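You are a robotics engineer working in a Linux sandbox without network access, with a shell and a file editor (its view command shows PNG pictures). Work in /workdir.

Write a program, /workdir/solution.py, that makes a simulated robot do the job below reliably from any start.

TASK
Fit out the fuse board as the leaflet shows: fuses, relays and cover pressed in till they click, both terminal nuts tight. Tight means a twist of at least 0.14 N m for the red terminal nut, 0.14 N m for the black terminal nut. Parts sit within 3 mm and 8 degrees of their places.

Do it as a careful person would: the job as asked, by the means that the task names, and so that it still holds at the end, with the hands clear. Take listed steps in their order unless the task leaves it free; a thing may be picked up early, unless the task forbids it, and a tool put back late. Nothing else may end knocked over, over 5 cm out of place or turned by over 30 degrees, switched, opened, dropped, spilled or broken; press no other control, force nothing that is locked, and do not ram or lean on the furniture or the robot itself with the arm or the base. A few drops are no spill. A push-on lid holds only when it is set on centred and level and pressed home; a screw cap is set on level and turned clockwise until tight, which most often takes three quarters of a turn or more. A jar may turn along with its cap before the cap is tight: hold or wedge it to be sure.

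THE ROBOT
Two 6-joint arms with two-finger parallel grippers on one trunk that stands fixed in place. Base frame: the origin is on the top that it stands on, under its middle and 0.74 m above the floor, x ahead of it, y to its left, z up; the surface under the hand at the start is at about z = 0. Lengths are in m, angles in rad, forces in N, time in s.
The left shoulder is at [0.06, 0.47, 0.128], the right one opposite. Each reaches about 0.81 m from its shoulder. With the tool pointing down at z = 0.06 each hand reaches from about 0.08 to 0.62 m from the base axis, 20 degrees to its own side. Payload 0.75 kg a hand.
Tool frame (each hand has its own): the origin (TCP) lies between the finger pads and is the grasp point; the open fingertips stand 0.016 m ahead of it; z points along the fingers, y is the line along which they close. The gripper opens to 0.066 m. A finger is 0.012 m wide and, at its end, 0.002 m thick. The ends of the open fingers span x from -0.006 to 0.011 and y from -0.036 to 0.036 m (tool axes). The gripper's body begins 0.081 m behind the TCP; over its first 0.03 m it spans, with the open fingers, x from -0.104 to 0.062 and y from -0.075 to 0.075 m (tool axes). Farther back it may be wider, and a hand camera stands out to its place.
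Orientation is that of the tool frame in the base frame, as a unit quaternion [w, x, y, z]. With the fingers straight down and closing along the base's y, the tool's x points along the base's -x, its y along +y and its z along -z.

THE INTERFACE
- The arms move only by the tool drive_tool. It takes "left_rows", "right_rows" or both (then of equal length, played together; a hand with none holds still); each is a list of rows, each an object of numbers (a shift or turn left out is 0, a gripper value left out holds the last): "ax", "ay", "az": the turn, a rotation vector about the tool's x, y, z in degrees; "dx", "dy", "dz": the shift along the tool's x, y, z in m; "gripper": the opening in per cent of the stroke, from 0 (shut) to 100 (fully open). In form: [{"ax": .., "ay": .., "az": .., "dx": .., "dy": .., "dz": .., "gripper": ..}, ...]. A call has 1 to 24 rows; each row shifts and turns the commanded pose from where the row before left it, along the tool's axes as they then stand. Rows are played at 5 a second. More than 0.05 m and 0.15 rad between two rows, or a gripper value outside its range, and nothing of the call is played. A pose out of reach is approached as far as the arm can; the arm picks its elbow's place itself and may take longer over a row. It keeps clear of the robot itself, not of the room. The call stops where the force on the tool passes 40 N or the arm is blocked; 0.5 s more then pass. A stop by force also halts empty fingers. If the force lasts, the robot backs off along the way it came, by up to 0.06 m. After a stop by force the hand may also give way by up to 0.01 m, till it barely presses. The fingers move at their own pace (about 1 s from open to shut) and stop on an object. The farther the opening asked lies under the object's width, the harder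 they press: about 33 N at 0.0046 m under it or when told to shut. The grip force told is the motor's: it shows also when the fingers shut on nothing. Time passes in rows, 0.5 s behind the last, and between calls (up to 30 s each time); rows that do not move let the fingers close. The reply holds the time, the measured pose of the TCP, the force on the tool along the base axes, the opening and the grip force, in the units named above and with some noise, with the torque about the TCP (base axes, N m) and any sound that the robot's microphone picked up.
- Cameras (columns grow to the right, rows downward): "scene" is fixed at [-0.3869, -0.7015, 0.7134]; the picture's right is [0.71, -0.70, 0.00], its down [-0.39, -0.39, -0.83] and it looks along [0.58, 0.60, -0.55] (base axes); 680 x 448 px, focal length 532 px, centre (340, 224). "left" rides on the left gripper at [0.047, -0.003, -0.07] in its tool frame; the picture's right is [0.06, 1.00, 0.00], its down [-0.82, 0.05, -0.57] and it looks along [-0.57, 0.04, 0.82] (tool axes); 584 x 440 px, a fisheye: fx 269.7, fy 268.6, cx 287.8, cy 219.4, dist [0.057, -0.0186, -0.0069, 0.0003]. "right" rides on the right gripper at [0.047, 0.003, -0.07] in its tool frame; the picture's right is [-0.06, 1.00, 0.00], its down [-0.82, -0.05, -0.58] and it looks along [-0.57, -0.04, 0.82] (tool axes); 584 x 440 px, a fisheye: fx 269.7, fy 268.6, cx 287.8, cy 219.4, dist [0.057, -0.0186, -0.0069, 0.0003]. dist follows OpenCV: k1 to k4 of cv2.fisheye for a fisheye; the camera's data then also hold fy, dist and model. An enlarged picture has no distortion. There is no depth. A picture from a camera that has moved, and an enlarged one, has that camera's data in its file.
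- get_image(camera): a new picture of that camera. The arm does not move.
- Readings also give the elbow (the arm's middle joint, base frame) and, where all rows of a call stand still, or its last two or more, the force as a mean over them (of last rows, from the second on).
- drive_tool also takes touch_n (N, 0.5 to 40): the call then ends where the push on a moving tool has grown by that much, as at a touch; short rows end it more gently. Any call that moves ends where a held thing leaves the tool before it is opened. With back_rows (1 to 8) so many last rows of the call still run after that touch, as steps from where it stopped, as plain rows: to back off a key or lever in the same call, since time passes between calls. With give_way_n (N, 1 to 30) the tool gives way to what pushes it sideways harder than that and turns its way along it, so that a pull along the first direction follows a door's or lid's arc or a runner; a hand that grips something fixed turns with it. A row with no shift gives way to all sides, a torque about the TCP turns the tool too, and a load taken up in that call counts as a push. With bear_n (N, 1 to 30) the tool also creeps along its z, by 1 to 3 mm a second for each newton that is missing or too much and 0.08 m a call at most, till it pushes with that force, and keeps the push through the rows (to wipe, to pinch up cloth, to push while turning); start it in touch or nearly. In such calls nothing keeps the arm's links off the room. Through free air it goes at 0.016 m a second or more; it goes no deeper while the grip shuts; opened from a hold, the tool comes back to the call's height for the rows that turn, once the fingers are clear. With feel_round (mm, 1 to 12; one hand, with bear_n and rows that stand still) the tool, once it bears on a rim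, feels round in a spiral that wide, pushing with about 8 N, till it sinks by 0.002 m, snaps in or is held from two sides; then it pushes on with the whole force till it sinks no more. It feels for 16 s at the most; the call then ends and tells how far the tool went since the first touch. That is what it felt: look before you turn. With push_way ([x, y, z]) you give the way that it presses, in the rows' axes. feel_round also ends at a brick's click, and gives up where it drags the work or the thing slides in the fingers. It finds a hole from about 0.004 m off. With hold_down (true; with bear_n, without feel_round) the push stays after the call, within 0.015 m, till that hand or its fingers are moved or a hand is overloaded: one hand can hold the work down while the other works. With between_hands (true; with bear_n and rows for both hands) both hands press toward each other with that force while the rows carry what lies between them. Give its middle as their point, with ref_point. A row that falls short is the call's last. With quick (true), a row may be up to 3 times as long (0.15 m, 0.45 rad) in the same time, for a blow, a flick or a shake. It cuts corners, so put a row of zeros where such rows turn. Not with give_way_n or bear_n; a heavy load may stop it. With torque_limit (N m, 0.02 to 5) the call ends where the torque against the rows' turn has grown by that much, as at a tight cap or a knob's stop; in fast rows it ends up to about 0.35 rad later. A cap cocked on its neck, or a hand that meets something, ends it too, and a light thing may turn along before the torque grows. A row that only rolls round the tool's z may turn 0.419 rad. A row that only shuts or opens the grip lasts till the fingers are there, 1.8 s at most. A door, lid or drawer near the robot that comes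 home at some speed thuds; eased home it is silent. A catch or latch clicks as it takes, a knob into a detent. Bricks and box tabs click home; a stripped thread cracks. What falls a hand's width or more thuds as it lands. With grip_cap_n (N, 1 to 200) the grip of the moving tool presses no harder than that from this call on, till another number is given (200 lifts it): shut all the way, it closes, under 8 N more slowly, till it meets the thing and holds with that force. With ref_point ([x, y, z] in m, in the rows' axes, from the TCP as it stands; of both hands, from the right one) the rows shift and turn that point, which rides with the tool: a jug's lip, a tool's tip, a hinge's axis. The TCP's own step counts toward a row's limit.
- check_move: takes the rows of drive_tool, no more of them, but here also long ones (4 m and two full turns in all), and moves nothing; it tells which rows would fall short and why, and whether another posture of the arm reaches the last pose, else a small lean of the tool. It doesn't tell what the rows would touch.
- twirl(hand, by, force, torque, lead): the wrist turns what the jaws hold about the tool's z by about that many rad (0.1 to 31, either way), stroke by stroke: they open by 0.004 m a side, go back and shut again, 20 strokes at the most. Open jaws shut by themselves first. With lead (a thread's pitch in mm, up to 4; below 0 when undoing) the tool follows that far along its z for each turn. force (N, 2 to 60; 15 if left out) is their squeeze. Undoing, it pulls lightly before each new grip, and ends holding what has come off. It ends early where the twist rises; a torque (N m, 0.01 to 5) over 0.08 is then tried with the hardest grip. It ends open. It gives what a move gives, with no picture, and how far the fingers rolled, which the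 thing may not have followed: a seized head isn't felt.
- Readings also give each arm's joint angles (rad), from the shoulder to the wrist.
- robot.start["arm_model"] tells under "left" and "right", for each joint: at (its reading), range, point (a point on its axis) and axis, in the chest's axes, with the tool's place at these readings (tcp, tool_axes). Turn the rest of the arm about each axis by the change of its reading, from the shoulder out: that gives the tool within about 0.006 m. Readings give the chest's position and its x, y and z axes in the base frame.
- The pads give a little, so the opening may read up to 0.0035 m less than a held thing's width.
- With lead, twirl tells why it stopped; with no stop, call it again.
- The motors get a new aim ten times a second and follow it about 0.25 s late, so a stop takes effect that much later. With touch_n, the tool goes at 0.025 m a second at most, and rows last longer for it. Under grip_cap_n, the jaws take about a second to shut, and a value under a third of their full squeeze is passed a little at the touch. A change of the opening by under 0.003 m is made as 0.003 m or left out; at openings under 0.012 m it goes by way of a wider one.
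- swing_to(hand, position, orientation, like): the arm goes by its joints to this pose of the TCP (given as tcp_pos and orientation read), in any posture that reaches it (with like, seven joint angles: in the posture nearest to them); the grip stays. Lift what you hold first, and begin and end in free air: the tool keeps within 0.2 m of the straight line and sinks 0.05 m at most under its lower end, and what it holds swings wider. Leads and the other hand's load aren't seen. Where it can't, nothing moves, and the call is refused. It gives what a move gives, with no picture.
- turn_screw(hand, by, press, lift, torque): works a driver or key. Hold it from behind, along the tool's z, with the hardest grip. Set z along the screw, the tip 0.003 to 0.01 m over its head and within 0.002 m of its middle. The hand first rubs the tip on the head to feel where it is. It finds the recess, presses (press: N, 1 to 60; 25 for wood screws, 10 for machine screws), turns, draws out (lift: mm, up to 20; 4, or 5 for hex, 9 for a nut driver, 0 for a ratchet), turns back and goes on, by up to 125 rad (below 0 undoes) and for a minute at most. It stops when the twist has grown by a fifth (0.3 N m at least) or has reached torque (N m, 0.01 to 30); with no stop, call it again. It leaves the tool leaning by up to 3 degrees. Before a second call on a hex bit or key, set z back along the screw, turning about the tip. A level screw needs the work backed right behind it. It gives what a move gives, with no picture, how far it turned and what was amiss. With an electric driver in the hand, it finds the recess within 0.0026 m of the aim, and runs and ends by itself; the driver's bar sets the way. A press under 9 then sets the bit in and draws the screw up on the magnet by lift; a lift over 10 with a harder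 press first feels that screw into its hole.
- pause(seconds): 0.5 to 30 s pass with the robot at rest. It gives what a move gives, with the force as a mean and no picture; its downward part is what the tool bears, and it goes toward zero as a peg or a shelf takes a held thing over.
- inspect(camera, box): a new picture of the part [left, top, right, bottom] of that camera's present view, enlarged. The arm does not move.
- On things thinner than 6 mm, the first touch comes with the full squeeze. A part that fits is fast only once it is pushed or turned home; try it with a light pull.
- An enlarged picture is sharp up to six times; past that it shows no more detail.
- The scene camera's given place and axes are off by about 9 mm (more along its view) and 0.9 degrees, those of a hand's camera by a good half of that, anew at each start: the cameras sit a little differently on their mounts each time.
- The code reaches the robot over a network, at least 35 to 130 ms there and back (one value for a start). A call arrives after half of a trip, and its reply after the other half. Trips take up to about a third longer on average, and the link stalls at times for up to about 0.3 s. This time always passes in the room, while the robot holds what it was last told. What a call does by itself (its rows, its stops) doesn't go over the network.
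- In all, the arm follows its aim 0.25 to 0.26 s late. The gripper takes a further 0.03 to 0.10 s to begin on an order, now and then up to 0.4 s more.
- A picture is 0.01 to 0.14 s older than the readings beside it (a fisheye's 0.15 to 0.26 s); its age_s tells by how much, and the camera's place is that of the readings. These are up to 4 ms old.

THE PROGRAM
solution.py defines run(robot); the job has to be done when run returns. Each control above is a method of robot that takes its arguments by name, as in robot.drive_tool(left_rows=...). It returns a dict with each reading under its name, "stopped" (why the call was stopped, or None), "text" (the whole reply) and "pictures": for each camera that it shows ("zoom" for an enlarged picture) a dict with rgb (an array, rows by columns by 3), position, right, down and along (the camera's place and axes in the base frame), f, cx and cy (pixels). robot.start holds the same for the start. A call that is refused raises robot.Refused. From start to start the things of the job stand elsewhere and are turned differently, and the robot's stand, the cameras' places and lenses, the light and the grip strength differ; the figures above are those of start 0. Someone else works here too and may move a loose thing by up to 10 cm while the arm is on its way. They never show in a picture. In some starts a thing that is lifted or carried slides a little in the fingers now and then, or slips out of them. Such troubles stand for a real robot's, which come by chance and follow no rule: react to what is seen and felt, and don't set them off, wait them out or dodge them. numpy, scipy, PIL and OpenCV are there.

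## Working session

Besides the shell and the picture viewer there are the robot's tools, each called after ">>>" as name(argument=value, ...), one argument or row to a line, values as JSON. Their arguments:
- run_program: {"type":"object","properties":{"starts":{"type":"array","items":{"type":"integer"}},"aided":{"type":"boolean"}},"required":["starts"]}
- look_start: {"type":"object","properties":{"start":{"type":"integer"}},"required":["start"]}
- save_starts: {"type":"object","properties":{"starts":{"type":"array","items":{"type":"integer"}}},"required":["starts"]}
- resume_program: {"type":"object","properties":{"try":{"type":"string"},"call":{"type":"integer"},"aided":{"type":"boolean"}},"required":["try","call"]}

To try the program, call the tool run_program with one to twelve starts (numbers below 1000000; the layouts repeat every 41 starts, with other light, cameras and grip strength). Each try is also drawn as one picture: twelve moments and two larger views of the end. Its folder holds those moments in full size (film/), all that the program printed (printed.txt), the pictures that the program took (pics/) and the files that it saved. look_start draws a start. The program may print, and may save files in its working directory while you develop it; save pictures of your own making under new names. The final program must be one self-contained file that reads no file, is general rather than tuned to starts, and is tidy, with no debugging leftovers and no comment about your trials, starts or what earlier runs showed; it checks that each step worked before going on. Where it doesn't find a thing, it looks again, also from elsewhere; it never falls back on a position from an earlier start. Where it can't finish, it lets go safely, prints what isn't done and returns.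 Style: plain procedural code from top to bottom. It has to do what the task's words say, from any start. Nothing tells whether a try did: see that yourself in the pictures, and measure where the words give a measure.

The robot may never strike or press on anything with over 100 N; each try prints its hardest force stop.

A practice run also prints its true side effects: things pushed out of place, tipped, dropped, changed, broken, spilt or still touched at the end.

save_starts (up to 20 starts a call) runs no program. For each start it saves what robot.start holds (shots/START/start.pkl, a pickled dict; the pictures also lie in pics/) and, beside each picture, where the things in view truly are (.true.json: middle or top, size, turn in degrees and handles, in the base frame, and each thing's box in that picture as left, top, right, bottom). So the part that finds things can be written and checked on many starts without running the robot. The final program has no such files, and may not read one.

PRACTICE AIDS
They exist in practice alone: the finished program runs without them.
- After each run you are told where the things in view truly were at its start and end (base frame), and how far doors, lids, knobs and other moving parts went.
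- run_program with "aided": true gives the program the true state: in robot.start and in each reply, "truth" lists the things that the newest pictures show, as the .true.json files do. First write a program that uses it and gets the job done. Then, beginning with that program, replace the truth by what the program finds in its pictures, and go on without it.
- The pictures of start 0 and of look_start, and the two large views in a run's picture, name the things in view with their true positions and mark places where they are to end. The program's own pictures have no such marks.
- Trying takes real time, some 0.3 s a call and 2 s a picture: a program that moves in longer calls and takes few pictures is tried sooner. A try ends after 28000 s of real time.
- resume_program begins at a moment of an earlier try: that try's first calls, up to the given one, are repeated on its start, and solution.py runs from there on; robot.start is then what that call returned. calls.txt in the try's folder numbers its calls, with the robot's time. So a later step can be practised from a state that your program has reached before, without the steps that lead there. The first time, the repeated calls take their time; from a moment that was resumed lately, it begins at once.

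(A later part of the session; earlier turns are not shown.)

```bash
cd /workdir/src; cat p6_parts.py p7_plan.py
```

```text
# ---------------------------------------------------------------- finding the parts

HUES = {"red": 2, "orange": 23, "yellow": 49, "green": 131, "blue": -138, "cream": 47, "black": 0, "clear": -165}
DIRECTIONS = circle(0, 0, 1)


def balanced(job, view):
    """A view's picture in shares of the bare table's colour."""
    pixels = np.stack(grid(*[np.arange(0, size, 5.0) for size in view.grey.shape[::-1]]), -1)
    x, y, _ = carry(inverse(job.board), point_at_height(view, pixels, 0)).T
    bare = ((sample(view.free, pixels) > 0.9) & (np.abs(x + 0.05) < 0.55) & (np.abs(y + 0.05) < 0.3)
            & ((np.abs(x + 0.1) > 0.27) | (np.abs(y) > 0.085)))
    colours = sample(view.rgb, pixels[bare] if bare.sum() > 100 else pixels)
    return (view.rgb / np.median(colours[colours.sum(1) >= np.median(colours.sum(1))], 0)).astype(np.float32)


def chroma(image, colour):
    """Each pixel's colour as a complex number that is real for the given hue, and its brightness."""
    red, green, blue = np.moveaxis(blur(image, 0.9 if colour in ("cream", "clear") else 0.5), -1, 0)
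    return (red - (green + blue) / 2 + 0.866j * (green - blue)) * np.exp(-1j * HUES[colour] * DEG), (red + green + blue) / 3


def outline_image(view, colour):
    """A picture that rises from a part of this colour toward its surroundings."""
    tint, level = chroma(view.balanced, colour)
    if colour == "black":
        return 2 * level
    own = tint.real - np.minimum(np.abs(tint.imag), np.maximum(tint.real, 0)) * (colour != "clear")
    return (own * {"cream": -6, "clear": -12}.get(colour, -1.5)).astype(np.float32)


def likeness(image, colour):
    """How strongly each pixel shows a colour, and which pixels count as having it."""
    tint, level = chroma(image, colour)
    level = np.maximum(level, 0.12)
    tint /= level + 0.1
    along, aside = tint.real.astype(np.float32), np.abs(tint.imag)
    if colour == "black":
        shade = -np.log(level)
        sharp = np.hypot(*np.gradient(blur(shade, 0.6))) > 0.1
        return shade, (level < 0.55) & (np.abs(tint) < 0.13) & grown(sharp, 1)
    if colour == "cream":
        return 5 * along, (along > 0.06) & (aside < 0.6 * along) & (level > 0.35) & ~grown(np.abs(tint) > 0.3, 3)
    return along, (along > 0.3) & (aside < (0.5 if colour in ("green", "blue") else 0.2) * along)


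def paint_solid(mask, view, pose, solid, value, grow):
    """Paint a box as the fisheye bends it."""
    x, y, z = np.linspace(*solid, 2 if length(solid[1] - solid[0]) < 0.06 else 7).T
    for x_span in zip(x, x[1:]):
        for y_span in zip(y, y[1:]):
            corners = carry(inverse(view.pose) @ pose, np.stack(grid(x_span, y_span, z[[0, -1]]), -1))
            if (unit(corners)[:, 2] > 0.2).all():
                paint_hull(mask, project(view.lens, corners), value, grow)


def open_pixels(job, view, colour):
    """Where a part of this colour can be told from the fingers and the fixed things."""
    free, (sheet, _) = view.free.copy(), job.fixtures["leaflet"]
    solids = {"black": BOARD_SOLIDS[:3] + HOUSINGS, "clear": BOARD_SOLIDS[:2], "cream": RACK_SOLIDS + BOARD_SOLIDS[-4:]}.get(colour, BOARD_SOLIDS[-4:])
    for solid in solids:
        paint_solid(free, view, job.board, solid, 0, 2)
    if job.leaflet_found:
        paint_solid(free, view, sheet, LEAFLET_FACE, 0, 0)
    return free


def blobs_in(job, view, colour):
    """Patches of a colour that are about as large as a part, with their extents in all directions."""
    strength, mask = likeness(view.balanced, colour)
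    free = open_pixels(job, view, colour)
    mask = ~grown(~grown(mask & (free > 0), 2), 2) if colour == "black" else grown(~grown(~grown(mask & (free > 0), 1), 2), 1)
    blobs = []
    for contour in cv2.findContours(mask.astype(np.uint8), cv2.RETR_EXTERNAL, cv2.CHAIN_APPROX_SIMPLE)[0]:
        hull, (left, top, width, height) = cv2.convexHull(contour), cv2.boundingRect(contour)
        spot = point_at_height(view, [left + (width - 1) / 2, top + (height - 1) / 2], 0.012)
        scale = length(spot - view.pose[:3, 3]) / view.lens.focal[0]
        if cv2.contourArea(hull) * scale ** 2 < 120 * MM ** 2 or max(width, height) * scale > 0.07 or scale > 2.3 * MM:
            continue
        corner = np.maximum([left - 6, top - 6], 0)
        crop = np.s_[corner[1]:top + height + 6, corner[0]:left + width + 6]
        values, usable = strength[crop], free[crop] > 0
        own = cv2.fillConvexPoly(np.zeros(values.shape, np.uint8), hull - corner, 1) > 0
        ring = grown(own, 4) & ~grown(own, 2) & usable
        inside, outside = np.median(values[own]), np.median(values[ring]) if ring.any() else np.inf
        if inside - outside < 0.22:
            continue
        fine = blur(cv2.resize(values, None, fx=3, fy=3), 2)
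        brink = (np.hypot(*np.gradient(fine)) > 0.03 * (inside - outside)) & (cv2.Laplacian(fine, -1) < 0)
        brink &= np.kron(grown(own, 1) & usable, np.ones((3, 3), bool)) & (fine > 0.3 * inside + 0.7 * outside)
        if brink.sum() < 30:
            continue
        outline = (np.argwhere(brink)[:, ::-1] - 1) / 3 + corner
        reach = outline @ DIRECTIONS.T
        whole = sample(free, outline[reach.argmax(0)] + 2 * DIRECTIONS) > 0.99
        blobs.append(Record(view=view, shot=(view, -strength, free), extents=reach.max(0) + 0.2, whole=whole,
                            scale=scale, spot=spot, ray=unit(spot - view.pose[:3, 3])))
    return blobs


def meeting_point(blobs):
    """The point nearest to the blobs' lines of sight; one line alone meets the usual height of a part."""
    across = [np.eye(3) - np.outer(blob.ray, blob.ray) for blob in blobs]
    level = np.diag([0, 0, 0.003])
    return np.linalg.solve(sum(across) + level, sum(a @ blob.spot for a, blob in zip(across, blobs)) + level @ blobs[0].spot)


def group_blobs(blobs):
    """Sets of blobs from different views that show the same thing, the best attested first."""
    groups = []
    while True:
        best = []
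        for index, first in enumerate(blobs):
            for second in blobs[index + 1:]:
                if second.view is not first.view and length(second.spot - first.spot) < 0.06:
                    point = meeting_point([first, second])
                    near = {id(b.view): b for b in blobs if length(np.cross(b.ray, point - b.spot)) < 4 * MM + 2.5 * b.scale}
                    if -0.006 < point[2] < 0.055 and len(near) > len(best):
                        best = list(near.values())
        if len(best) < 2:
            return groups
        groups.append(best)
        blobs = [blob for blob in blobs if not any(blob is taken for taken in best)]


def outline_misfit(kind, blobs, poses):
    """Move each pose to where the blobs put it; return the poses and how badly their outlines then fit, in mm."""
    poses = poses.copy()
    for _ in range(2):
        normal, pull, misfit = np.eye(3) * 3000, 0, 0
        for blob in blobs:
            ways = DIRECTIONS[blob.whole]
            gap = blob.extents[blob.whole] - (pixels_of(blob.view, carry(poses, kind.hull)) @ ways.T).max(1)
            gap -= kind.model.rounding / blob.scale
            move = gap @ ways @ inverse(ways.T @ ways + 0.1 * np.eye(2))
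            misfit += np.minimum(np.abs(gap - move @ ways.T), 5).sum(1)
            middle = poses[:, :3, 3].mean(0)
            slopes = (pixels_of(blob.view, middle + 1e-5 * np.eye(3)) - pixels_of(blob.view, middle[None])) / 1e-5 @ ways.T
            normal, pull = normal + slopes @ slopes.T, pull + gap @ slopes.T
        poses[:, :3, 3] += pull @ inverse(normal)
    return poses, misfit / max(sum(blob.whole.sum() * MM / blob.scale for blob in blobs), 1)


def rest_poses(kind, yaws):
    """The ways a kind lies on the table, about the middle of its body."""
    return spin(Z, np.array(yaws) * DEG) @ shift(z=-kind.rest[2, 3]) @ kind.rest


def fit_outlines(job, kind, blobs):
    """The pose of the body that best explains some blobs, and its misfit in mm. Lying at rest is preferred."""
    middle = shift(*meeting_point(blobs))
    poses, misfits = outline_misfit(kind, blobs, middle @ rest_poses(kind, np.arange(0, 180, 180 if kind is NUT else 2)))
    resting = poses[misfits.argmin()]
    misfit = misfits.min() + max(abs(resting[2, 3] - kind.rest[2, 3]) / MM - 3, 0) / 8
    if abs(resting[2, 3] - kind.rest[2, 3]) < (3 if kind is FUSE else 5) * MM:
        resting[2, 3] += 0.75 * (kind.rest[2, 3] - resting[2, 3])
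    lenience = 0.12 if kind is FUSE else 0.6
    if misfit < 0.15 + lenience:
        return resting, misfit
    turns = from_twist(np.c_[Rotation.random(1500, job.random).as_rotvec(), np.zeros((1500, 3))])
    poses, misfits = outline_misfit(kind, blobs, np.concatenate([middle @ turns, resting[None]]))
    for spread in (8, 4, 2, 1):
        best = poses[np.argsort(misfits)[:8]]
        twists = job.random.normal(0, np.r_[[spread * DEG] * 3, 0, 0, 0], (240, 6))
        poses, misfits = outline_misfit(kind, blobs, np.concatenate([best, np.repeat(best, 30, 0) @ from_twist(twists)]))
    return (poses[misfits.argmin()], misfits.min() + lenience) if misfits.min() + lenience < misfit else (resting, misfit)


def leg_evidence(kind, pose, blobs):
    """Whether the views show (above 0) or deny the edges of a part's blades or pins in this pose."""
    rises = [np.zeros(20)]
    for blob in blobs:
        view, shown = blob.view, outline_misfit(kind, [blob], pose[None])[0][0]
        beside = view.free.copy()
        paint_hull(beside, pixels_of(view, carry(shown, box_corners(kind.solids[0]))), 0, 2)
        edges = visible_edges(kind.legs, shown, view, beside)
        if len(edges.pixels):
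            across, along = edges.across[:, None], edges.across[:, None, ::-1] * [1, -1]
            line = edges.pixels[:, None] + np.arange(-3, 3.1)[:, None] * across
            profiles = [sample(view.balanced, line + k * along) for k in (-1.5, 0, 1.5)]
            steps = length(sum(profiles)[:, 2:] - sum(profiles)[:, :-2]) / 3
            sharpness = steps.max(1) - steps.min(1) - 0.5 * length(profiles[0] - profiles[2]).mean(1)
            rises.append(np.clip(sharpness, 0, 0.25) - 0.045)
    return np.concatenate(rises).mean()


def choose_end(job, kind, pose, blobs):
    """Turn a fitted body so that its legs are where the views and the ground allow. Also tells how sure that is."""
    poses = pose @ kind.ends
    ground = [obstacle(job.board, solid) for solid in job.fixtures["board"][1]]
    room = gaps(carry(poses, kind.skin), 0, ground) / MM
    scores = np.array([leg_evidence(kind, pose, blobs) for pose in poses]) - 0.02 * np.maximum(np.abs(room) - 4, 0)
    if kind is not FUSE:
        scores += 0.1 * poses[:, 2, 2]
    return poses[scores.argmax()], np.diff(np.sort(scores))[-1]


def identify(job, colour, blobs):
    """Which kind of part a group of blobs shows and how it lies, or None."""
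    kinds = {kind.name: kind for named, kind, _ in STEPS if named == colour}.values()
    (pose, misfit), kind = min(((fit_outlines(job, kind, blobs), kind) for kind in kinds), key=lambda fit: fit[0][1])
    if misfit > (2.0 if colour in ("black", "cream") else 3.5):
        return None
    pose, sureness = choose_end(job, kind, pose, blobs)
    return Record(kind=kind, pose=pose, misfit=misfit, sureness=sureness, scale=sorted(blob.scale for blob in blobs)[1])


def cached_blobs(job, view, colour):
    if colour not in view.blobs:
        view.blobs[colour] = blobs_in(job, view, colour)
    return view.blobs[colour]


def points_at(blob, part):
    return part.pose is not None and length(np.cross(blob.ray, part.pose[:3, 3] - blob.spot)) < 0.014


def in_plain_sight(job, view, part):
    eye, middle = view.pose[:3, 3], part.pose[:3, 3]
    pixels = pixels_of(view, carry(part.pose, part.kind.hull))
    return length(eye - middle) < 0.25 and sample(open_pixels(job, view, part.colour), pixels).mean() > 0.6


def update_parts(job, views):
    """Bring the places of the loose parts up to date with some views. A part that has gone loses its place."""
    for colour in list(HUES)[:-1]:
        parts = [part for part in job.parts if part.colour == colour]
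        loose = [part for part in parts if not part.fitted]
        blobs = [blob for view in views for blob in cached_blobs(job, view, colour)] if loose else []
        blobs = [blob for blob in blobs if not any(part.fitted and points_at(blob, part) for part in parts)]
        finds = [find for find in (identify(job, colour, group) for group in group_blobs(blobs)) if find]
        for part in loose:
            if part.pose is not None:
                same = [find for find in finds if length(find.pose[:3, 3] - part.pose[:3, 3]) < 0.018]
                finds = [find for find in finds if not any(find is other for other in same)]
                if same and same[0].scale < max(part.scale, 0.9 * MM):
                    part.pose = None
                    finds.append(Record(**{**vars(same[0]), "misfit": 0}))
                elif not same and in_plain_sight(job, views[-1], part) and not any(
                        points_at(blob, part) for blob in cached_blobs(job, views[-1], colour)):
                    part.pose = None
        for find in sorted(finds, key=lambda find: find.misfit):
            for part in loose:
                if part.pose is None and part.kind is find.kind:
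                    part.pose, part.sureness, part.scale, part.views = find.pose, find.sureness, find.scale, views
                    break
    cover = job.parts[-1]
    if cover.pose is None or length(views[-1].target - cover.pose[:3, 3]) < 0.03:
        find_cover(job, cover, views)


def find_cover(job, cover, views):
    """Find the clear cover by its tint, and measure it by its outline."""
    shots = [(view, outline_image(view, "clear"), open_pixels(job, view, "clear")) for view in views]
    tints = [np.clip(-image, -0.3, 0.6) * free * (view.balanced[..., 1] > 0.45) for view, image, free in shots]
    score, place = best_rectangle(table_map(views, tints, 0.03), (0.207, 0.127), np.arange(0, 180, 3) * DEG, (0, 0.65, -0.62, 0.62))
    fit = fit_edges(COVER.model, on_table(*place) @ COVER.rest, shots, [12, 8, 5, 4, 3, 2, 2], np.r_[0.003, 0.003, 0.1, 0.02, 0.02, 0.002], 0.06)
    if score > 0.25 and fit.matched > 150 and fit.share > 0.4:
        cover.pose, cover.sureness, cover.views = fit.pose, 1.0, views
    else:
        cover.pose = None


def search(job, wanted, views, centre=None):
    """Look over the table, the least seen places first, until the wanted parts have been found."""
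    spots = np.stack(grid(np.arange(-0.04, 0.62, 0.03), np.arange(-0.52, 0.6, 0.03), [0.01]), -1)
    worth = (gaps(spots[:, None], 0, obstacles_for(job, job.arms[0], planning=True)) > 0).astype(float)
    if centre is not None:
        worth *= 1 + 20 * (length(spots - centre) < 0.12)
    nearness = np.exp(-(length(spots[:, None] - spots) / 0.11) ** 2)
    views = list(views)
    for _ in range(26):
        if views:
            update_parts(job, views)
        if all(part.pose is not None for part in wanted):
            return
        seen = sum((sample(view.free, pixels_of(view, spots)) * (length(spots - view.pose[:3, 3]) < 0.5) for view in views), 0)
        target = spots[(nearness @ (worth * 0.45 ** seen) * (worth > 0)).argmax()]
        worth *= 1 - 0.7 * np.exp(-(length(spots - target) / 0.06) ** 2)
        near = [view for view in views if length(view.target - target) < 0.1]
        view = look_at(job, target, 0.32, [10, 25], near, 0.03)
        views += [view] if view else []


def look_at(job, target, distance, slants, unlike, room, arm=None):
    """Glance at a point with the given or else the nearer arm, or with the other if that one cannot."""
    for arm in sorted(job.arms, key=lambda other: (other is not arm, -other.side * (target[1] + 0.04))):
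        view = glance(job, arm, target, distance, slants, unlike, room)
        if view:
            return view
    return None


def examine(job, part):
    """Look closely at a part from different sides until it is clear how it lies."""
    views, target = [], part.pose[:3, 3]
    for _ in range(5):
        view = look_at(job, target, 0.26 if part.kind is COVER else 0.16, [12, 27, 42], views[-2:], 0.01, views[0].arm if views else None)
        views += [view] if view else []
        if len(views) > 1:
            update_parts(job, views[-3:])
            if part.pose is None:
                return search(job, [part], views[-2:], target)
            if part.views[-1] is view and part.sureness > 0.05 and length(part.pose[:3, 3] - target) < 0.04:
                return
            target = part.pose[:3, 3]


# ---------------------------------------------------------------- planning a grip
# A grip is the tool's pose in the part's frame.

PAD_END = np.array([4.5, 0, 16.3]) * MM
PAD_POINTS = PAD_END + np.stack(grid(np.linspace(-4, 4, 5), [0], -np.arange(1, 22, 2)), -1) * MM
PAD_PLACES = np.stack(grid(np.arange(-6, 6.1, 1.5), [0], np.arange(-10, 12.1, 1)), -1) * MM
APPROACH = 0.035


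def grip_turns(across, leans):
    """Turns of the tool: about the part's z, and then leaning (camera upward at positive angles)."""
    across, leans = grid(np.array(across) * DEG, np.array(leans) * DEG)
    return spin(Z, across) @ spin(Y, np.pi + leans)


def fitting_turns(kind):
    """The turns of the tool with which a kind is put on the board, and what each costs."""
    across = np.array({NUT.name: np.arange(0, 360, 30), COVER.name: [0, 180]}.get(kind.name, np.arange(0, 360, 90)))
    leans = np.array({FUSE.name: [-10, 0, 10, 20, 28, *range(36, 52, 3)], NUT.name: [0]}.get(kind.name, [-20, -10, 0, 10, 20, 30, 40, 48]))
    turned, leant = grid(across, leans)
    costs = 0.04 * np.abs(leant - 3) if kind is not FUSE else 0.1 * np.maximum(leant - 42, 0) + 1.5 * (turned % 180 == 90)
    return grip_turns(across, leans), costs


def any_turns(kind):
    turns = grip_turns(np.arange(0, 360, 30 if kind is NUT else 90), np.arange(-180, 180, 10))
    return turns, np.zeros(len(turns))


def held_width(kind, grip):
    return 2 * (kind.half[0] if kind is NUT else np.abs(grip[:3, 1]) @ kind.half)


def posture_cost(joints):
    return 0.15 / np.maximum(joint_room(joints), 1e-3)


def best_grip(kind, turn, start, goal, obstacles):
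    """Where the pads go best for one turn of the tool: cost, grip and opening."""
    grips = turn @ shift(*(PAD_PLACES - PAD_END).T)
    pads = carry(grips, PAD_POINTS)
    touching = (np.abs(pads) < kind.half - 0.7 * MM).all(2)
    count = touching.sum(1)
    middle = (pads * touching[..., None]).sum(1) / np.maximum(count, 1)[:, None]
    costs = 40 / np.maximum(count, 1) + length(0.8 * grips[:, :2, 3] if kind is NUT else 0.3 * middle[:, :2]) / MM
    grips, costs, width = grips[count >= 7], costs[count >= 7], held_width(kind, turn)
    best = np.inf, None, None
    for spare, extra in ((0.012, 0), (0.006, 1)):
        closing = np.vstack([finger_spheres(width + gap)[:80] for gap in (0, spare)])
        coming = finger_spheres(width + spare) - [0, 0, 0.012, 0]
        at_start, at_goal = np.vstack([closing, coming]), finger_spheres(width + 0.005)
        room = np.minimum(gaps(carry(start @ grips, at_start[:, :3]), at_start[:, 3], obstacles, -2 * MM),
                          gaps(carry(goal @ grips, at_goal[:, :3]), at_goal[:, 3], obstacles, -2 * MM) - MM)
        lowest = np.minimum(*(carry(pose @ grips, closing[:, :3])[..., 2].min(1) for pose in (start, goal)))
        total = np.where((room > 0.5 * MM) & (lowest > 1.1 * MM), costs + extra + 0.8 * np.maximum(3 - room / MM, 0), np.inf)
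        if len(total) and total.min() < best[0]:
            best = total.min(), grips[total.argmin()], width + spare
    return best


def plan_move(job, part, start, goals, turns, turn_costs):
    """The best arm, grip and goal for taking a part from one pose to one of some others, or None."""
    kind, options = part.kind, []
    for arm in job.arms:
        at_start = solve_joints(arm, start @ turns @ shift(z=-0.012))
        for goal in goals:
            at_goal = solve_joints(arm, goal @ turns @ shift(z=-0.012))
            costs = turn_costs + posture_cost(at_start) + posture_cost(at_goal) + 0.1 * effort(at_start, at_goal)
            costs += 2 * np.maximum((start @ turns)[:, 2, 2] + 0.75, 0) + 2 * np.maximum((goal @ turns)[:, 2, 2] + 0.75, 0)
            usable = (costs < 12) & ((start @ turns)[:, 2, 2] < -0.4) & ((goal @ turns)[:, 2, 2] < -0.4)
            options += [(costs[index], arm, goal, turns[index]) for index in np.flatnonzero(usable)]
    around = {arm.name: obstacles_for(job, arm, part, planning=True) for arm in job.arms}
    best = Record(cost=np.inf)
    for cost, arm, goal, turn in sorted(options, key=lambda option: option[0]):
        if cost + (1.7 if kind is NUT else 1.2) > best.cost:
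            break
        obstacles = around[arm.name] + [obstacle(pose, leg) for pose in (start, goal) for leg in kind.solids[1:] if kind is COVER]
        more, grip, opening = best_grip(kind, turn, start, goal, obstacles)
        if cost + more < best.cost:
            pick, place = start @ grip, goal @ grip
            joints = solve_joints(arm, np.array([pick, pick @ shift(z=-APPROACH), shift(z=0.04) @ pick, place, shift(z=0.05) @ place]))
            room = clearance(arm, joints, opening, obstacles, fingers=False)
            if (joint_room(joints).min() > 0.03 and (room > [0.005, 0.005, 0.005, 0.014, 0.014]).all()
                    and allowed(arm, [arm.rest, *joints[[1, 0, 2]] + ELBOW_SLACK])
                    and allowed(arm, [arm.rest, *joints[[4, 3]] + ELBOW_SLACK])):
                best = Record(cost=cost + more, arm=arm, part=part, grip=grip, opening=opening, start=start, goal=goal)
    return best if np.isfinite(best.cost) else None


def seats(job, part):
    return job.board @ shift(*np.array(part.seat) * MM) @ spin(Z, np.arange(0, 360, 30 if part.kind is NUT else 180) * DEG)


def plan_fitting(job, part, start):
    return plan_move(job, part, start, seats(job, part), *fitting_turns(part.kind))


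def free_places(job, part, rest):
    """Poses on the table, turned all ways, with room for the part and the fingers."""
    spots = np.stack(grid(np.arange(0.1, 0.52, 0.025), np.arange(-0.45, 0.46, 0.025), [0.045]), -1)
    radius = length(carry(rest, part.kind.skin)[:, :2]).max() + (0.005 if part.kind is COVER else 0.03)
    ring = np.c_[np.vstack([circle(0, 0, radius), circle(0, 0, radius / 2, 8)]), np.full(32, -0.04)]
    spots = spots[gaps(spots[:, None] + ring, 0, obstacles_for(job, job.arms[0], part, planning=True), -1) > 0]
    return (shift(*spots.T[:2])[:, None] @ spin(Z, np.arange(0, 360, 30) * DEG) @ rest).reshape(-1, 4, 4)


def plan_setting_down(job, part):
    """A move to a free place on the table from which the part can be fitted, or that at least turns it on its side."""
    kind, (turns, costs) = part.kind, fitting_turns(part.kind)
    for rest in kind.rests:
        places = free_places(job, part, rest)
        ease = np.full(len(places), 50.0)
        for arm in job.arms:
            at_seat = np.min([posture_cost(solve_joints(arm, seat @ turns)) for seat in seats(job, part)], 0)
            tools = places[:, None] @ turns
            ease = np.minimum(ease, (posture_cost(solve_joints(arm, tools)) + at_seat + costs + 50 * (tools[..., 2, 2] > -0.6)).min(1))
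        ease += 3 * length(places[:, :3, 3] - part.pose[:3, 3]) + job.random.uniform(0, 0.6, len(places))
        plans = []
        for place in places[np.argsort(ease)[:40]]:
            plan = plan_move(job, part, part.pose, place @ spin(Z, np.arange(2) * np.pi), *any_turns(kind))
            onward = plan and (plan_fitting(job, part, place) if rest is kind.rest else plan)
            plans += [(plan.cost + 2 * onward.cost, plan)] if onward else []
            if len(plans) == 4:
                break
        if plans:
            return min(plans, key=lambda rated: rated[0])[1]
    return None
```

```bash
cd /workdir/src; cat p8_hands.py p9_job.py; cat ../dev/rec.py ../dev/xd.py ../dev/build.py; cat /tmp/m23.txt
```

```text
# ---------------------------------------------------------------- handling a part

def refit(job, view, part, guesses, free, spread, axes, reach):
    """Measure a part in one view, starting from some guesses at its pose. None if it does not show."""
    view.balanced = balanced(job, view)
    model, image = part.kind.model, outline_image(view, part.colour)
    coarse = view, np.maximum(image, -0.25), free
    if part.kind is NUT and unit(view.pose[:3, 3] - guesses[0][:3, 3]) @ guesses[0][:3, 2] > 0.6:
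        model, image, guesses, spread = NUT_HOLE, view.grey, guesses[:1], spread * [0.01, 0.01, 0.01, 1, 1, 0.1]
        coarse = view, image, free
    fits = [fit_edges(model, guess, [coarse], [5, 4, 3, 2, 2], spread, 0.05, axes)
            for guess in [guesses[0], *search_edges(model, guesses, coarse, reach)]]
    best = max(fits, key=lambda fit: fit.share)
    fit = fit_edges(model, best.pose, [(view, image, free)], [2.5, 2, 1.5], spread, 0.05, axes)
    return fit if fit.share > 0.4 else None


def holds(arm):
    return arm.held is not None and abs(arm.width + MM - held_width(arm.held.kind, inverse(arm.in_hand))) < 3.5 * MM


def measure_in_hand(job, arm, view):
    """Find how the held part sits between the fingers; it is taken to have turned only where nothing else fits."""
    if not holds(arm):
        raise Setback("it has slipped out of the fingers")
    tool, cover = tool_pose(arm, view.joints), arm.held.kind is COVER
    guesses = tool @ arm.in_hand @ from_twist(np.outer(np.array([0, -8, 8, -16, 16]) * DEG, np.r_[arm.in_hand[1, :3], 0, 0, 0]))
    free = view.free if cover else np.ones_like(view.free)
    for count, pitch, reach, share in ((1, 0.02 if cover else 0.004, 12, 0.55), (5, 0.05, 28, 0.7)):
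        fit = refit(job, view, arm.held, guesses[:count], free, np.r_[0.01, pitch, 0.01, 0.004, 0.0005, 0.004], tool, reach)
        if fit is not None and fit.share > share:
            arm.in_hand = inverse(tool) @ fit.pose
            return fit
    return None


def pick_up(job, plan):
    arm, part = plan.arm, plan.part
    use(job, arm)
    travel(job, arm, solve_joints(arm, part.pose @ plan.grip @ shift(z=-APPROACH)), plan.opening)
    view = look(arm)
    fit = refit(job, view, part, [part.pose], view.free, np.r_[0.01, 0.01, 0.04, 0.003, 0.003, 0.002], np.eye(4), 24)
    if fit is None:
        raise Setback("it is not where it was")
    part.pose = fit.pose
    glide(arm, part.pose @ plan.grip @ shift(z=-0.004))
    glide(arm, part.pose @ plan.grip, tolerance=0.8 * MM)
    grip = inverse(part.pose) @ tool_pose(arm)
    if apart(grip, plan.grip)[0] > 0.005:
        raise Setback("the hand does not get there")
    set_fingers(arm, 0)
    arm.held, arm.plan, arm.in_hand = part, plan, inverse(plan.grip) @ shift(*(plan.grip - grip)[:3, 3])
    arm.in_hand[1, 3] = 0
    if not holds(arm):
        raise Setback("the fingers did not get it")
    glide(arm, shift(z=0.04) @ tool_pose(arm))
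    measure_in_hand(job, arm, look(arm))


def has_room(job, arm, tool):
    """Whether the hand, with the fingers as they are, can be at this pose."""
    joints, obstacles, fingers = solve_joints(arm, tool[None]), obstacles_for(job, arm), finger_spheres(arm.width)
    return (joint_room(joints)[0] > -0.03 and clearance(arm, joints, arm.width, obstacles, fingers=False)[0] > 0.004
            and gaps(carry(tool, fingers[:, :3])[None], fingers[:, 3], obstacles)[0] > -MM)


def let_go(arm):
    arm.held.pose, arm.held = tool_pose(arm) @ arm.in_hand, None
    set_fingers(arm, arm.width + 0.007)
    glide(arm, shift(z=0.04) @ tool_pose(arm))


def set_down(job, arm, place):
    """Set the held part down at a place; if it has slid in the fingers, as nearly so as the hand can."""
    planned = place @ arm.plan.grip
    travel(job, arm, solve_joints(arm, shift(z=0.03) @ planned))
    measure_in_hand(job, arm, look(arm))
    tool = place @ inverse(arm.in_hand)
    if not has_room(job, arm, tool):
        sunk = carry(place, arm.held.kind.skin)[:, 2].min() - carry(planned, load_of(arm))[:, 2].min()
        tool = shift(z=max(sunk, 0)) @ planned
    glide(arm, shift(z=0.004) @ tool)
    creep(arm, shift(z=-0.0005) @ tool)
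    let_go(arm)


def fetch(job, part):
    """Get a part into a hand, first setting it down elsewhere if need be. Returns the plan for fitting it."""
    for _ in range(4):
        if part.pose is None:
            search(job, [part], [], part.last_place)
        if part.pose is not None:
            examine(job, part)
        if part.pose is None:
            raise Setback("it is not to be seen")
        direct = plan_fitting(job, part, part.pose)
        plan = direct or plan_setting_down(job, part)
        if plan is None:
            raise Setback("the fingers cannot get at it")
        pick_up(job, plan)
        if direct:
            return plan
        set_down(job, plan.arm, plan.goal)
    raise Setback("no grip brings it to its place")


# ---------------------------------------------------------------- pressing a part in

def latched(arm):
    """How many parts have been heard to click in and stay in."""
    return sum(sound.count("snap") - sound.count("pop") for sound in arm.sounds)


def line_up(job, arm, seat, height, tolerance=None):
    """Look at the held part and the board, and hold the part over its seat. Returns the seat as seen."""
    view = look(arm)
    measure_in_hand(job, arm, view)
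    fit = fit_board(job, view)
    seen = (job.board if fit is None else fit.pose) @ inverse(job.board) @ seat
    if not has_room(job, arm, seat @ inverse(arm.in_hand)):
        raise Setback("it has slid too far in the fingers")
    glide(arm, shift(z=height) @ seen @ inverse(arm.in_hand), tolerance=tolerance)
    return seen


def height_over(arm, seat):
    return (inverse(seat) @ tool_pose(arm) @ arm.in_hand)[2, 3]


def feel_round(arm):
    """Let the arm feel for the opening under the part that it holds, and take the push off again."""
    rows, down = arm.name + "_rows", [float(value) for value in -tool_pose(arm)[2, :3]]
    take_readings(arm, arm.robot.drive_tool(**{rows: [{"dz": 0.0}] * 2}, bear_n=9, feel_round=4, push_way=down))
    if not arm.stopped:
        nudge = dict(zip(("dx", "dy", "dz"), (0.002 * value for value in down)))
        take_readings(arm, arm.robot.drive_tool(**{rows: [nudge] * 6}, touch_n=0.5))
    arm.aim = arm.joints


def press_home(arm, depth):
    """Push the tool down by some depth, and then harder and harder until something clicks."""
    before, path = latched(arm), straight(arm, shift(z=-max(depth, 0)) @ tool_pose(arm), step=0.003)
    aims = led_aims(arm, path)
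    for force in (11, 17, 23, 29):
        lead = push_lead(arm, path[-1], np.array([0, 0, -force]))
        if not drive(arm, aims + [path[-1] + lead] * 2, pace=0.25) or latched(arm) > before:
            break
        aims = []
    drive(arm, [arm.joints], pace=0.4)


def put_in(job, arm, seat):
    """Bring the held part to its seat, and press it till it clicks or, if it is a nut, leave it on its stud."""
    kind = arm.held.kind
    travel(job, arm, solve_joints(arm, shift(z=kind.entry + 0.022) @ seat @ arm.plan.grip))
    for _ in range(3):
        line_up(job, arm, seat, kind.entry + 0.007)
        seen = line_up(job, arm, seat, kind.entry + 0.0025, 0.9 * MM)
        before = latched(arm)
        creep(arm, shift(z=kind.catch - 0.006) @ seen @ inverse(arm.in_hand))
        if latched(arm) <= before and height_over(arm, seen) > kind.catch - 0.003:
            feel_round(arm)
        if latched(arm) <= before and height_over(arm, seen) < kind.catch - 0.0025:
            if kind is NUT:
                return
            press_home(arm, height_over(arm, seen))
        if latched(arm) > before:
            return
        creep(arm, shift(z=kind.entry + 0.016 - height_over(arm, seen)) @ tool_pose(arm))
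    raise Setback("it does not go in")


def hand_above(job, point, yaws):
    """Take a hand, fingers down, to 4 cm above a point, at the handiest of some turns. Returns its arm."""
    tools = shift(*point) @ spin(Z, yaws) @ spin(Y, np.pi)
    options = [(posture_cost(joints), arm, joints) for arm in job.arms for joints in solve_joints(arm, shift(z=0.04) @ tools)]
    _, arm, joints = min(options, key=lambda option: option[0])
    use(job, arm)
    travel(job, arm, joints)
    return arm


def press_again(job, near):
    """Press with the fingertips on the fitted parts, the nearest first, while one of them is not clicked in."""
    pressed = [part for part in job.parts if part.fitted and part.kind is not NUT]
    for part in sorted(pressed, key=lambda part: length(part.pose[:3, 3] - near)):
        if latched(job.arms[0]) >= len(pressed):
            return
        top = part.pose[:3, 3] + [0, 0, part.kind.half[2]]
        arm = hand_above(job, top + [0, 0, PAD_END[2]], job.board_place[2] + np.arange(2) * np.pi + (part.kind is COVER) * np.pi / 2)
        set_fingers(arm, 0.01)
        glide(arm, shift(*(top + [0, 0, 0.007] - carry(tool_pose(arm), PAD_END[None])[0])) @ tool_pose(arm), tolerance=MM)
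        press_home(arm, 0.007)
        glide(arm, shift(z=0.04) @ tool_pose(arm))
    if latched(job.arms[0]) < len(pressed):
        raise Setback("a part has come loose and does not click in again")


# ---------------------------------------------------------------- tightening a nut

WRIST_TURN = 2.7
NUT_TURNS = 4.5


def roll_to(arm, angle, **options):
    """Turn the wrist alone. Tells whether it got there without a stop."""
    return drive(arm, [np.r_[arm.aim[:5], angle]], **options)


def grip_nut(arm, stud, roll, inward):
    """Grip a nut on its stud anew, with the wrist at this angle and the nut so far inward on the pads."""
    set_fingers(arm, 0.036)
    joints = solve_joints(arm, shift(*stud) @ shift(z=0.0095) @ spin(Y, np.pi))
    joints[5] = roll
    follow(arm, [joints])
    glide(arm, tool_pose(arm, joints) @ shift(x=-inward), tolerance=1.3 * MM)
    set_fingers(arm, 0)
    if not holds(arm):
        raise Setback("it is not on its stud")


def twist_home(arm):
    """Turn a gripped nut on in small steps. Tells whether it bears a twist well over the one asked for."""
    twists = []
    for _ in range(12):
        roll_to(arm, arm.aim[5] + 0.06)
        twists.append(arm.twist)
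        if len(twists) > 2 and np.mean(twists[-3:]) > 0.29:
            break
    roll_to(arm, arm.joints[5])
    return np.mean(twists[-3:]) > 0.21 and holds(arm)


def screw_down(arm, seat):
    """Run the held nut down its stud, stroke by stroke, and tighten it. One that jams high up is eased back."""
    stud, turned = np.r_[(tool_pose(arm) @ arm.in_hand)[:2, 3], seat[2, 3]], 0
    drive(arm, [arm.joints + push_lead(arm, arm.joints, np.array([0, 0, -4.0]))])
    for _ in range(16):
        start = arm.joints[5]
        free = roll_to(arm, WRIST_TURN, torque_limit=0.12)
        turned += arm.joints[5] - start
        if not free:
            grip_nut(arm, stud, 0, 0.0025)
            if twist_home(arm):
                if turned > NUT_TURNS * 2 * np.pi:
                    return
                roll_to(arm, -WRIST_TURN)
                turned -= WRIST_TURN
        grip_nut(arm, stud, -WRIST_TURN, 0)
    raise Setback("it does not get tight")


# ---------------------------------------------------------------- the job

def name_of(part):
    return f"the {part.colour} {part.kind.name}"


def fit_part(job, part):
    plan = fetch(job, part)
    put_in(job, plan.arm, plan.goal)
    if part.kind is NUT:
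        screw_down(plan.arm, plan.goal)
    part.fitted = True
    let_go(plan.arm)
    part.pose = plan.goal


def free_hands(job):
    """After a setback: put a held part back where it was taken, note a lost one, and lift the hands clear."""
    for arm in job.arms:
        part, tool = arm.held, tool_pose(arm)
        try:
            if holds(arm):
                if tool[2, 3] < 0.1:
                    creep(arm, shift(z=0.03) @ tool)
                set_down(job, arm, arm.plan.start)
            elif part is not None:
                part.pose, part.last_place, arm.held = None, tool[:3, 3] * [1, 1, 0], None
                set_fingers(arm, arm.plan.opening)
                glide(arm, shift(z=0.03) @ tool)
        except Setback as setback:
            print(f"Could not put {name_of(part)} back: {setback}.")


def persist(job, what, step, tries):
    """Do a step, and try again after a setback. Tells whether it worked."""
    for _ in range(tries):
        try:
            if not any(arm.held for arm in job.arms):
                step()
                return True
        except (Setback, job.robot.Refused, ValueError) as setback:
            print(f"Setback with {what}: {setback}.")
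        free_hands(job)
    return False


def make_job(robot):
    sounds = []
    parts = [Record(colour=colour, kind=kind, seat=seat, pose=None, last_place=None, fitted=False, scale=1, sureness=0, views=[None])
             for colour, kind, seat in STEPS]
    return Record(robot=robot, arms=[make_arm(robot, "left", 1, sounds), make_arm(robot, "right", -1, sounds)], parts=parts,
                  sightings=[], board_place=np.zeros(3), leaflet_found=False, random=np.random.default_rng(0))


def run(robot):
    job = make_job(robot)
    if persist(job, "the first look round", lambda: search(job, job.parts, survey(job)), 3):
        for part in job.parts:
            persist(job, name_of(part), lambda: part.fitted or fit_part(job, part), 10)
            if not (part.fitted and persist(job, "a loose part", lambda: press_again(job, part.pose[:3, 3]), 2)):
                break
    for arm in job.arms:
        persist(job, f"the {arm.name} arm's way back", lambda: travel(job, arm, arm.rest), 3)
    undone = [name_of(part) for part in job.parts if not part.fitted]
    if latched(job.arms[0]) < sum(part.fitted and part.kind is not NUT for part in job.parts):
        undone.append("a part that has come loose")
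    print(f"Not done: {', '.join(undone)}." if undone else "The fuse board is fitted out.")
import pickle as _pk, time as _tm, os as _os, sys as _sys
np.set_printoptions(precision=2,suppress=True,linewidth=200,legacy="1.25")
_KINDS=dict(F=FUSE,R=RELAY,N=NUT,C=COVER); _V=[]
class Rec:
    """dev: logs every call and reply"""
    def __init__(s,robot,n=0): s._r=robot; s.start=robot.start; s.Refused=robot.Refused; s.t=0; s.n=n; s.f=open('log.txt','w'); s.zooms=[]
    def __getattr__(s,n):
        f=getattr(s._r,n)
        def g(**kw):
            s.n+=1; r=f(**kw); s.t=r.get('t',s.t)
            h='right' if 'right_rows' in kw or 'right' in (kw.get('hand'),kw.get('camera')) else 'left'
            fr=_sys._getframe(1); who=[]
            while fr and len(who)<6: who.append(fr.f_code.co_name); fr=fr.f_back
            odd=[l for l in r['text'].split('\n') if not l.startswith(('t:','left_','right_','left joints','right joints','chest','stops so'))] if n!='get_image' else ''
            if n=='check_move': odd=r['text'][:150]
            print(s.n,s.t,n,h,'<'.join(w for w in who if w not in('drive','follow','<module>')),{k:(len(v) if 'rows' in k else v) for k,v in kw.items()},*[r.get(h+k,'') for k in('_tcp_pos','_wrist_force','_wrist_torque','_grip_width')],odd,file=s.f,flush=True)
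            return r
        return g
def pack(v): return dict(arm=v.arm.name,joints=v.joints,width=v.width,lens=v.lens,rgb=v.rgb.astype(np.uint8))
_look=look
def look(arm):
    v=_look(arm); _V.append(dict(pack(v),n=arm.robot.n,tag=_sys._getframe(1).f_code.co_name,errors=arm.errors.copy(),held=arm.held and (arm.held.colour,arm.held.kind.name),in_hand=arm.in_hand)); return v
def tw(p): return to_twist(p)*np.repeat([57.3,1000],3)
def dump_views(robot): _pk.dump((dict(robot.start),_V),open('views.pkl','wb'))
class _P(_pk.Pickler):
    def persistent_id(s,o):
        if isinstance(o,Rec): return 'robot'
        if isinstance(o,Record):
            if hasattr(o,'rgb'): return 'view'
            for k,v in _KINDS.items():
                if o is v: return k
def checkpoint(job,note=''):
    n=job.arms[0].robot.n; _P(open(f'ck{n}.pkl','wb')).dump(job); print('CK',n,note)
def restore(robot,run,n):
    robot=Rec(robot,n)
    class U(_pk.Unpickler):
        def persistent_load(s,k): return robot if k=='robot' else None if k=='view' else _KINDS[k]
    return robot,U(open(f'/workdir/runs/{run}/ck{n}.pkl','rb')).load()
import traceback as _tb
def _wrap(name,before=None,after=None):
    f=globals()[name]
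    def g(*a,**k):
        if before: before(*a,**k)
        t0=_tm.process_time(); r=f(*a,**k); g.dt=_tm.process_time()-t0
        if after: after(r,*a,**k)
        return r
    globals()[name]=g
_J=Record()
def _n(): return f'{_J.job.robot.n}@{_J.job.robot.t:.0f}'
def _st(arm,k):
    if getattr(_J,'seen',None) is not None: print('   ',k,_n(),tw(inverse(_J.seen@spin(Z,0))@tool_pose(arm)@arm.in_hand),latched(arm),str(arm.stopped)[:60] if arm.stopped else '')
_wrap('make_job',None,lambda r,*a:setattr(_J,'job',r))
_wrap('fit_part',lambda job,p:(checkpoint(job),print('PART',job.parts.index(p) if 0 else [q is p for q in job.parts].index(True),p.colour,p.kind.name,_n())))
_wrap('examine',None,lambda r,job,p:print('  exam',_n(),None if p.pose is None else (p.pose[:3,3]*1000,'zaxis',p.pose[:3,2],'sure',round(p.sureness,2))))
_wrap('search',None,lambda r,job,w,v,c=None:print('  search',_n(),len(_V),'missing',[p.colour+p.kind.name for p in job.parts if p.pose is None]))
_wrap('plan_setting_down',None,lambda r,job,p:print('  stage',r and tw(r.goal),'cpu %.0f'%plan_setting_down.dt))
_wrap('pick_up',lambda job,pl:print('  pick',_n(),pl.arm.name,'cost %.1f'%pl.cost,tw(pl.grip),round(pl.opening,3)),lambda r,job,pl:print('    refit',tw(inverse(pl.start)@pl.part.pose),'w',pl.arm.width))
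_wrap('measure_in_hand',lambda job,arm,v:setattr(_J,'h',arm.in_hand),lambda r,job,arm,v:print('    inhand',_n(),r and round(r.share,2),tw(inverse(_J.h)@arm.in_hand)))
_wrap('line_up',None,lambda r,job,arm,seat,h,t=None:(setattr(_J,'seen',r),t and (print('    board',(r-seat)[:3,3]*1000),_st(arm,'lined'))))
_wrap('creep',None,lambda r,arm,g:_sys._getframe(2).f_code.co_name=='put_in' and _st(arm,'crept'))
_wrap('feel_round',None,lambda r,arm:_st(arm,'felt'))
_wrap('press_home',None,lambda r,arm,d:_st(arm,'pressed'))
_wrap('twist_home',None,lambda r,arm:print('    twist',_n(),r))
_wrap('free_hands',lambda job:(_tb.print_exc(file=_sys.stdout) if _sys.exc_info()[0] else None,print('  RECOVER',_n())))
_run=run
def run(robot):
    robot=Rec(robot)
    try: _run(robot)
    finally:
        dump_views(robot); L=open('log.txt').read()
        print('END t',robot.t,'calls',robot.n,'pics',len(_V),{k:L.count(k) for k in('thud','pop','crack','left the tool','snap')})
import glob,sys,os
# build.py [tail.py]: solution.py = src/p*.py (+ a dev tail); also dev/sol.py without the tail
src=''.join(open(f).read() for f in sorted(glob.glob('/workdir/src/p*.py')))
open('/workdir/dev/sol.py','w').write(src)
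if len(sys.argv)>1 and sys.argv[1]=='lib': sys.exit()
tail=''.join('\n\n'+open('/workdir/dev/'+f).read() for f in sys.argv[1:])
open('/workdir/solution.py','w').write(src+tail); print(len((src+tail).splitlines()),'lines')
```

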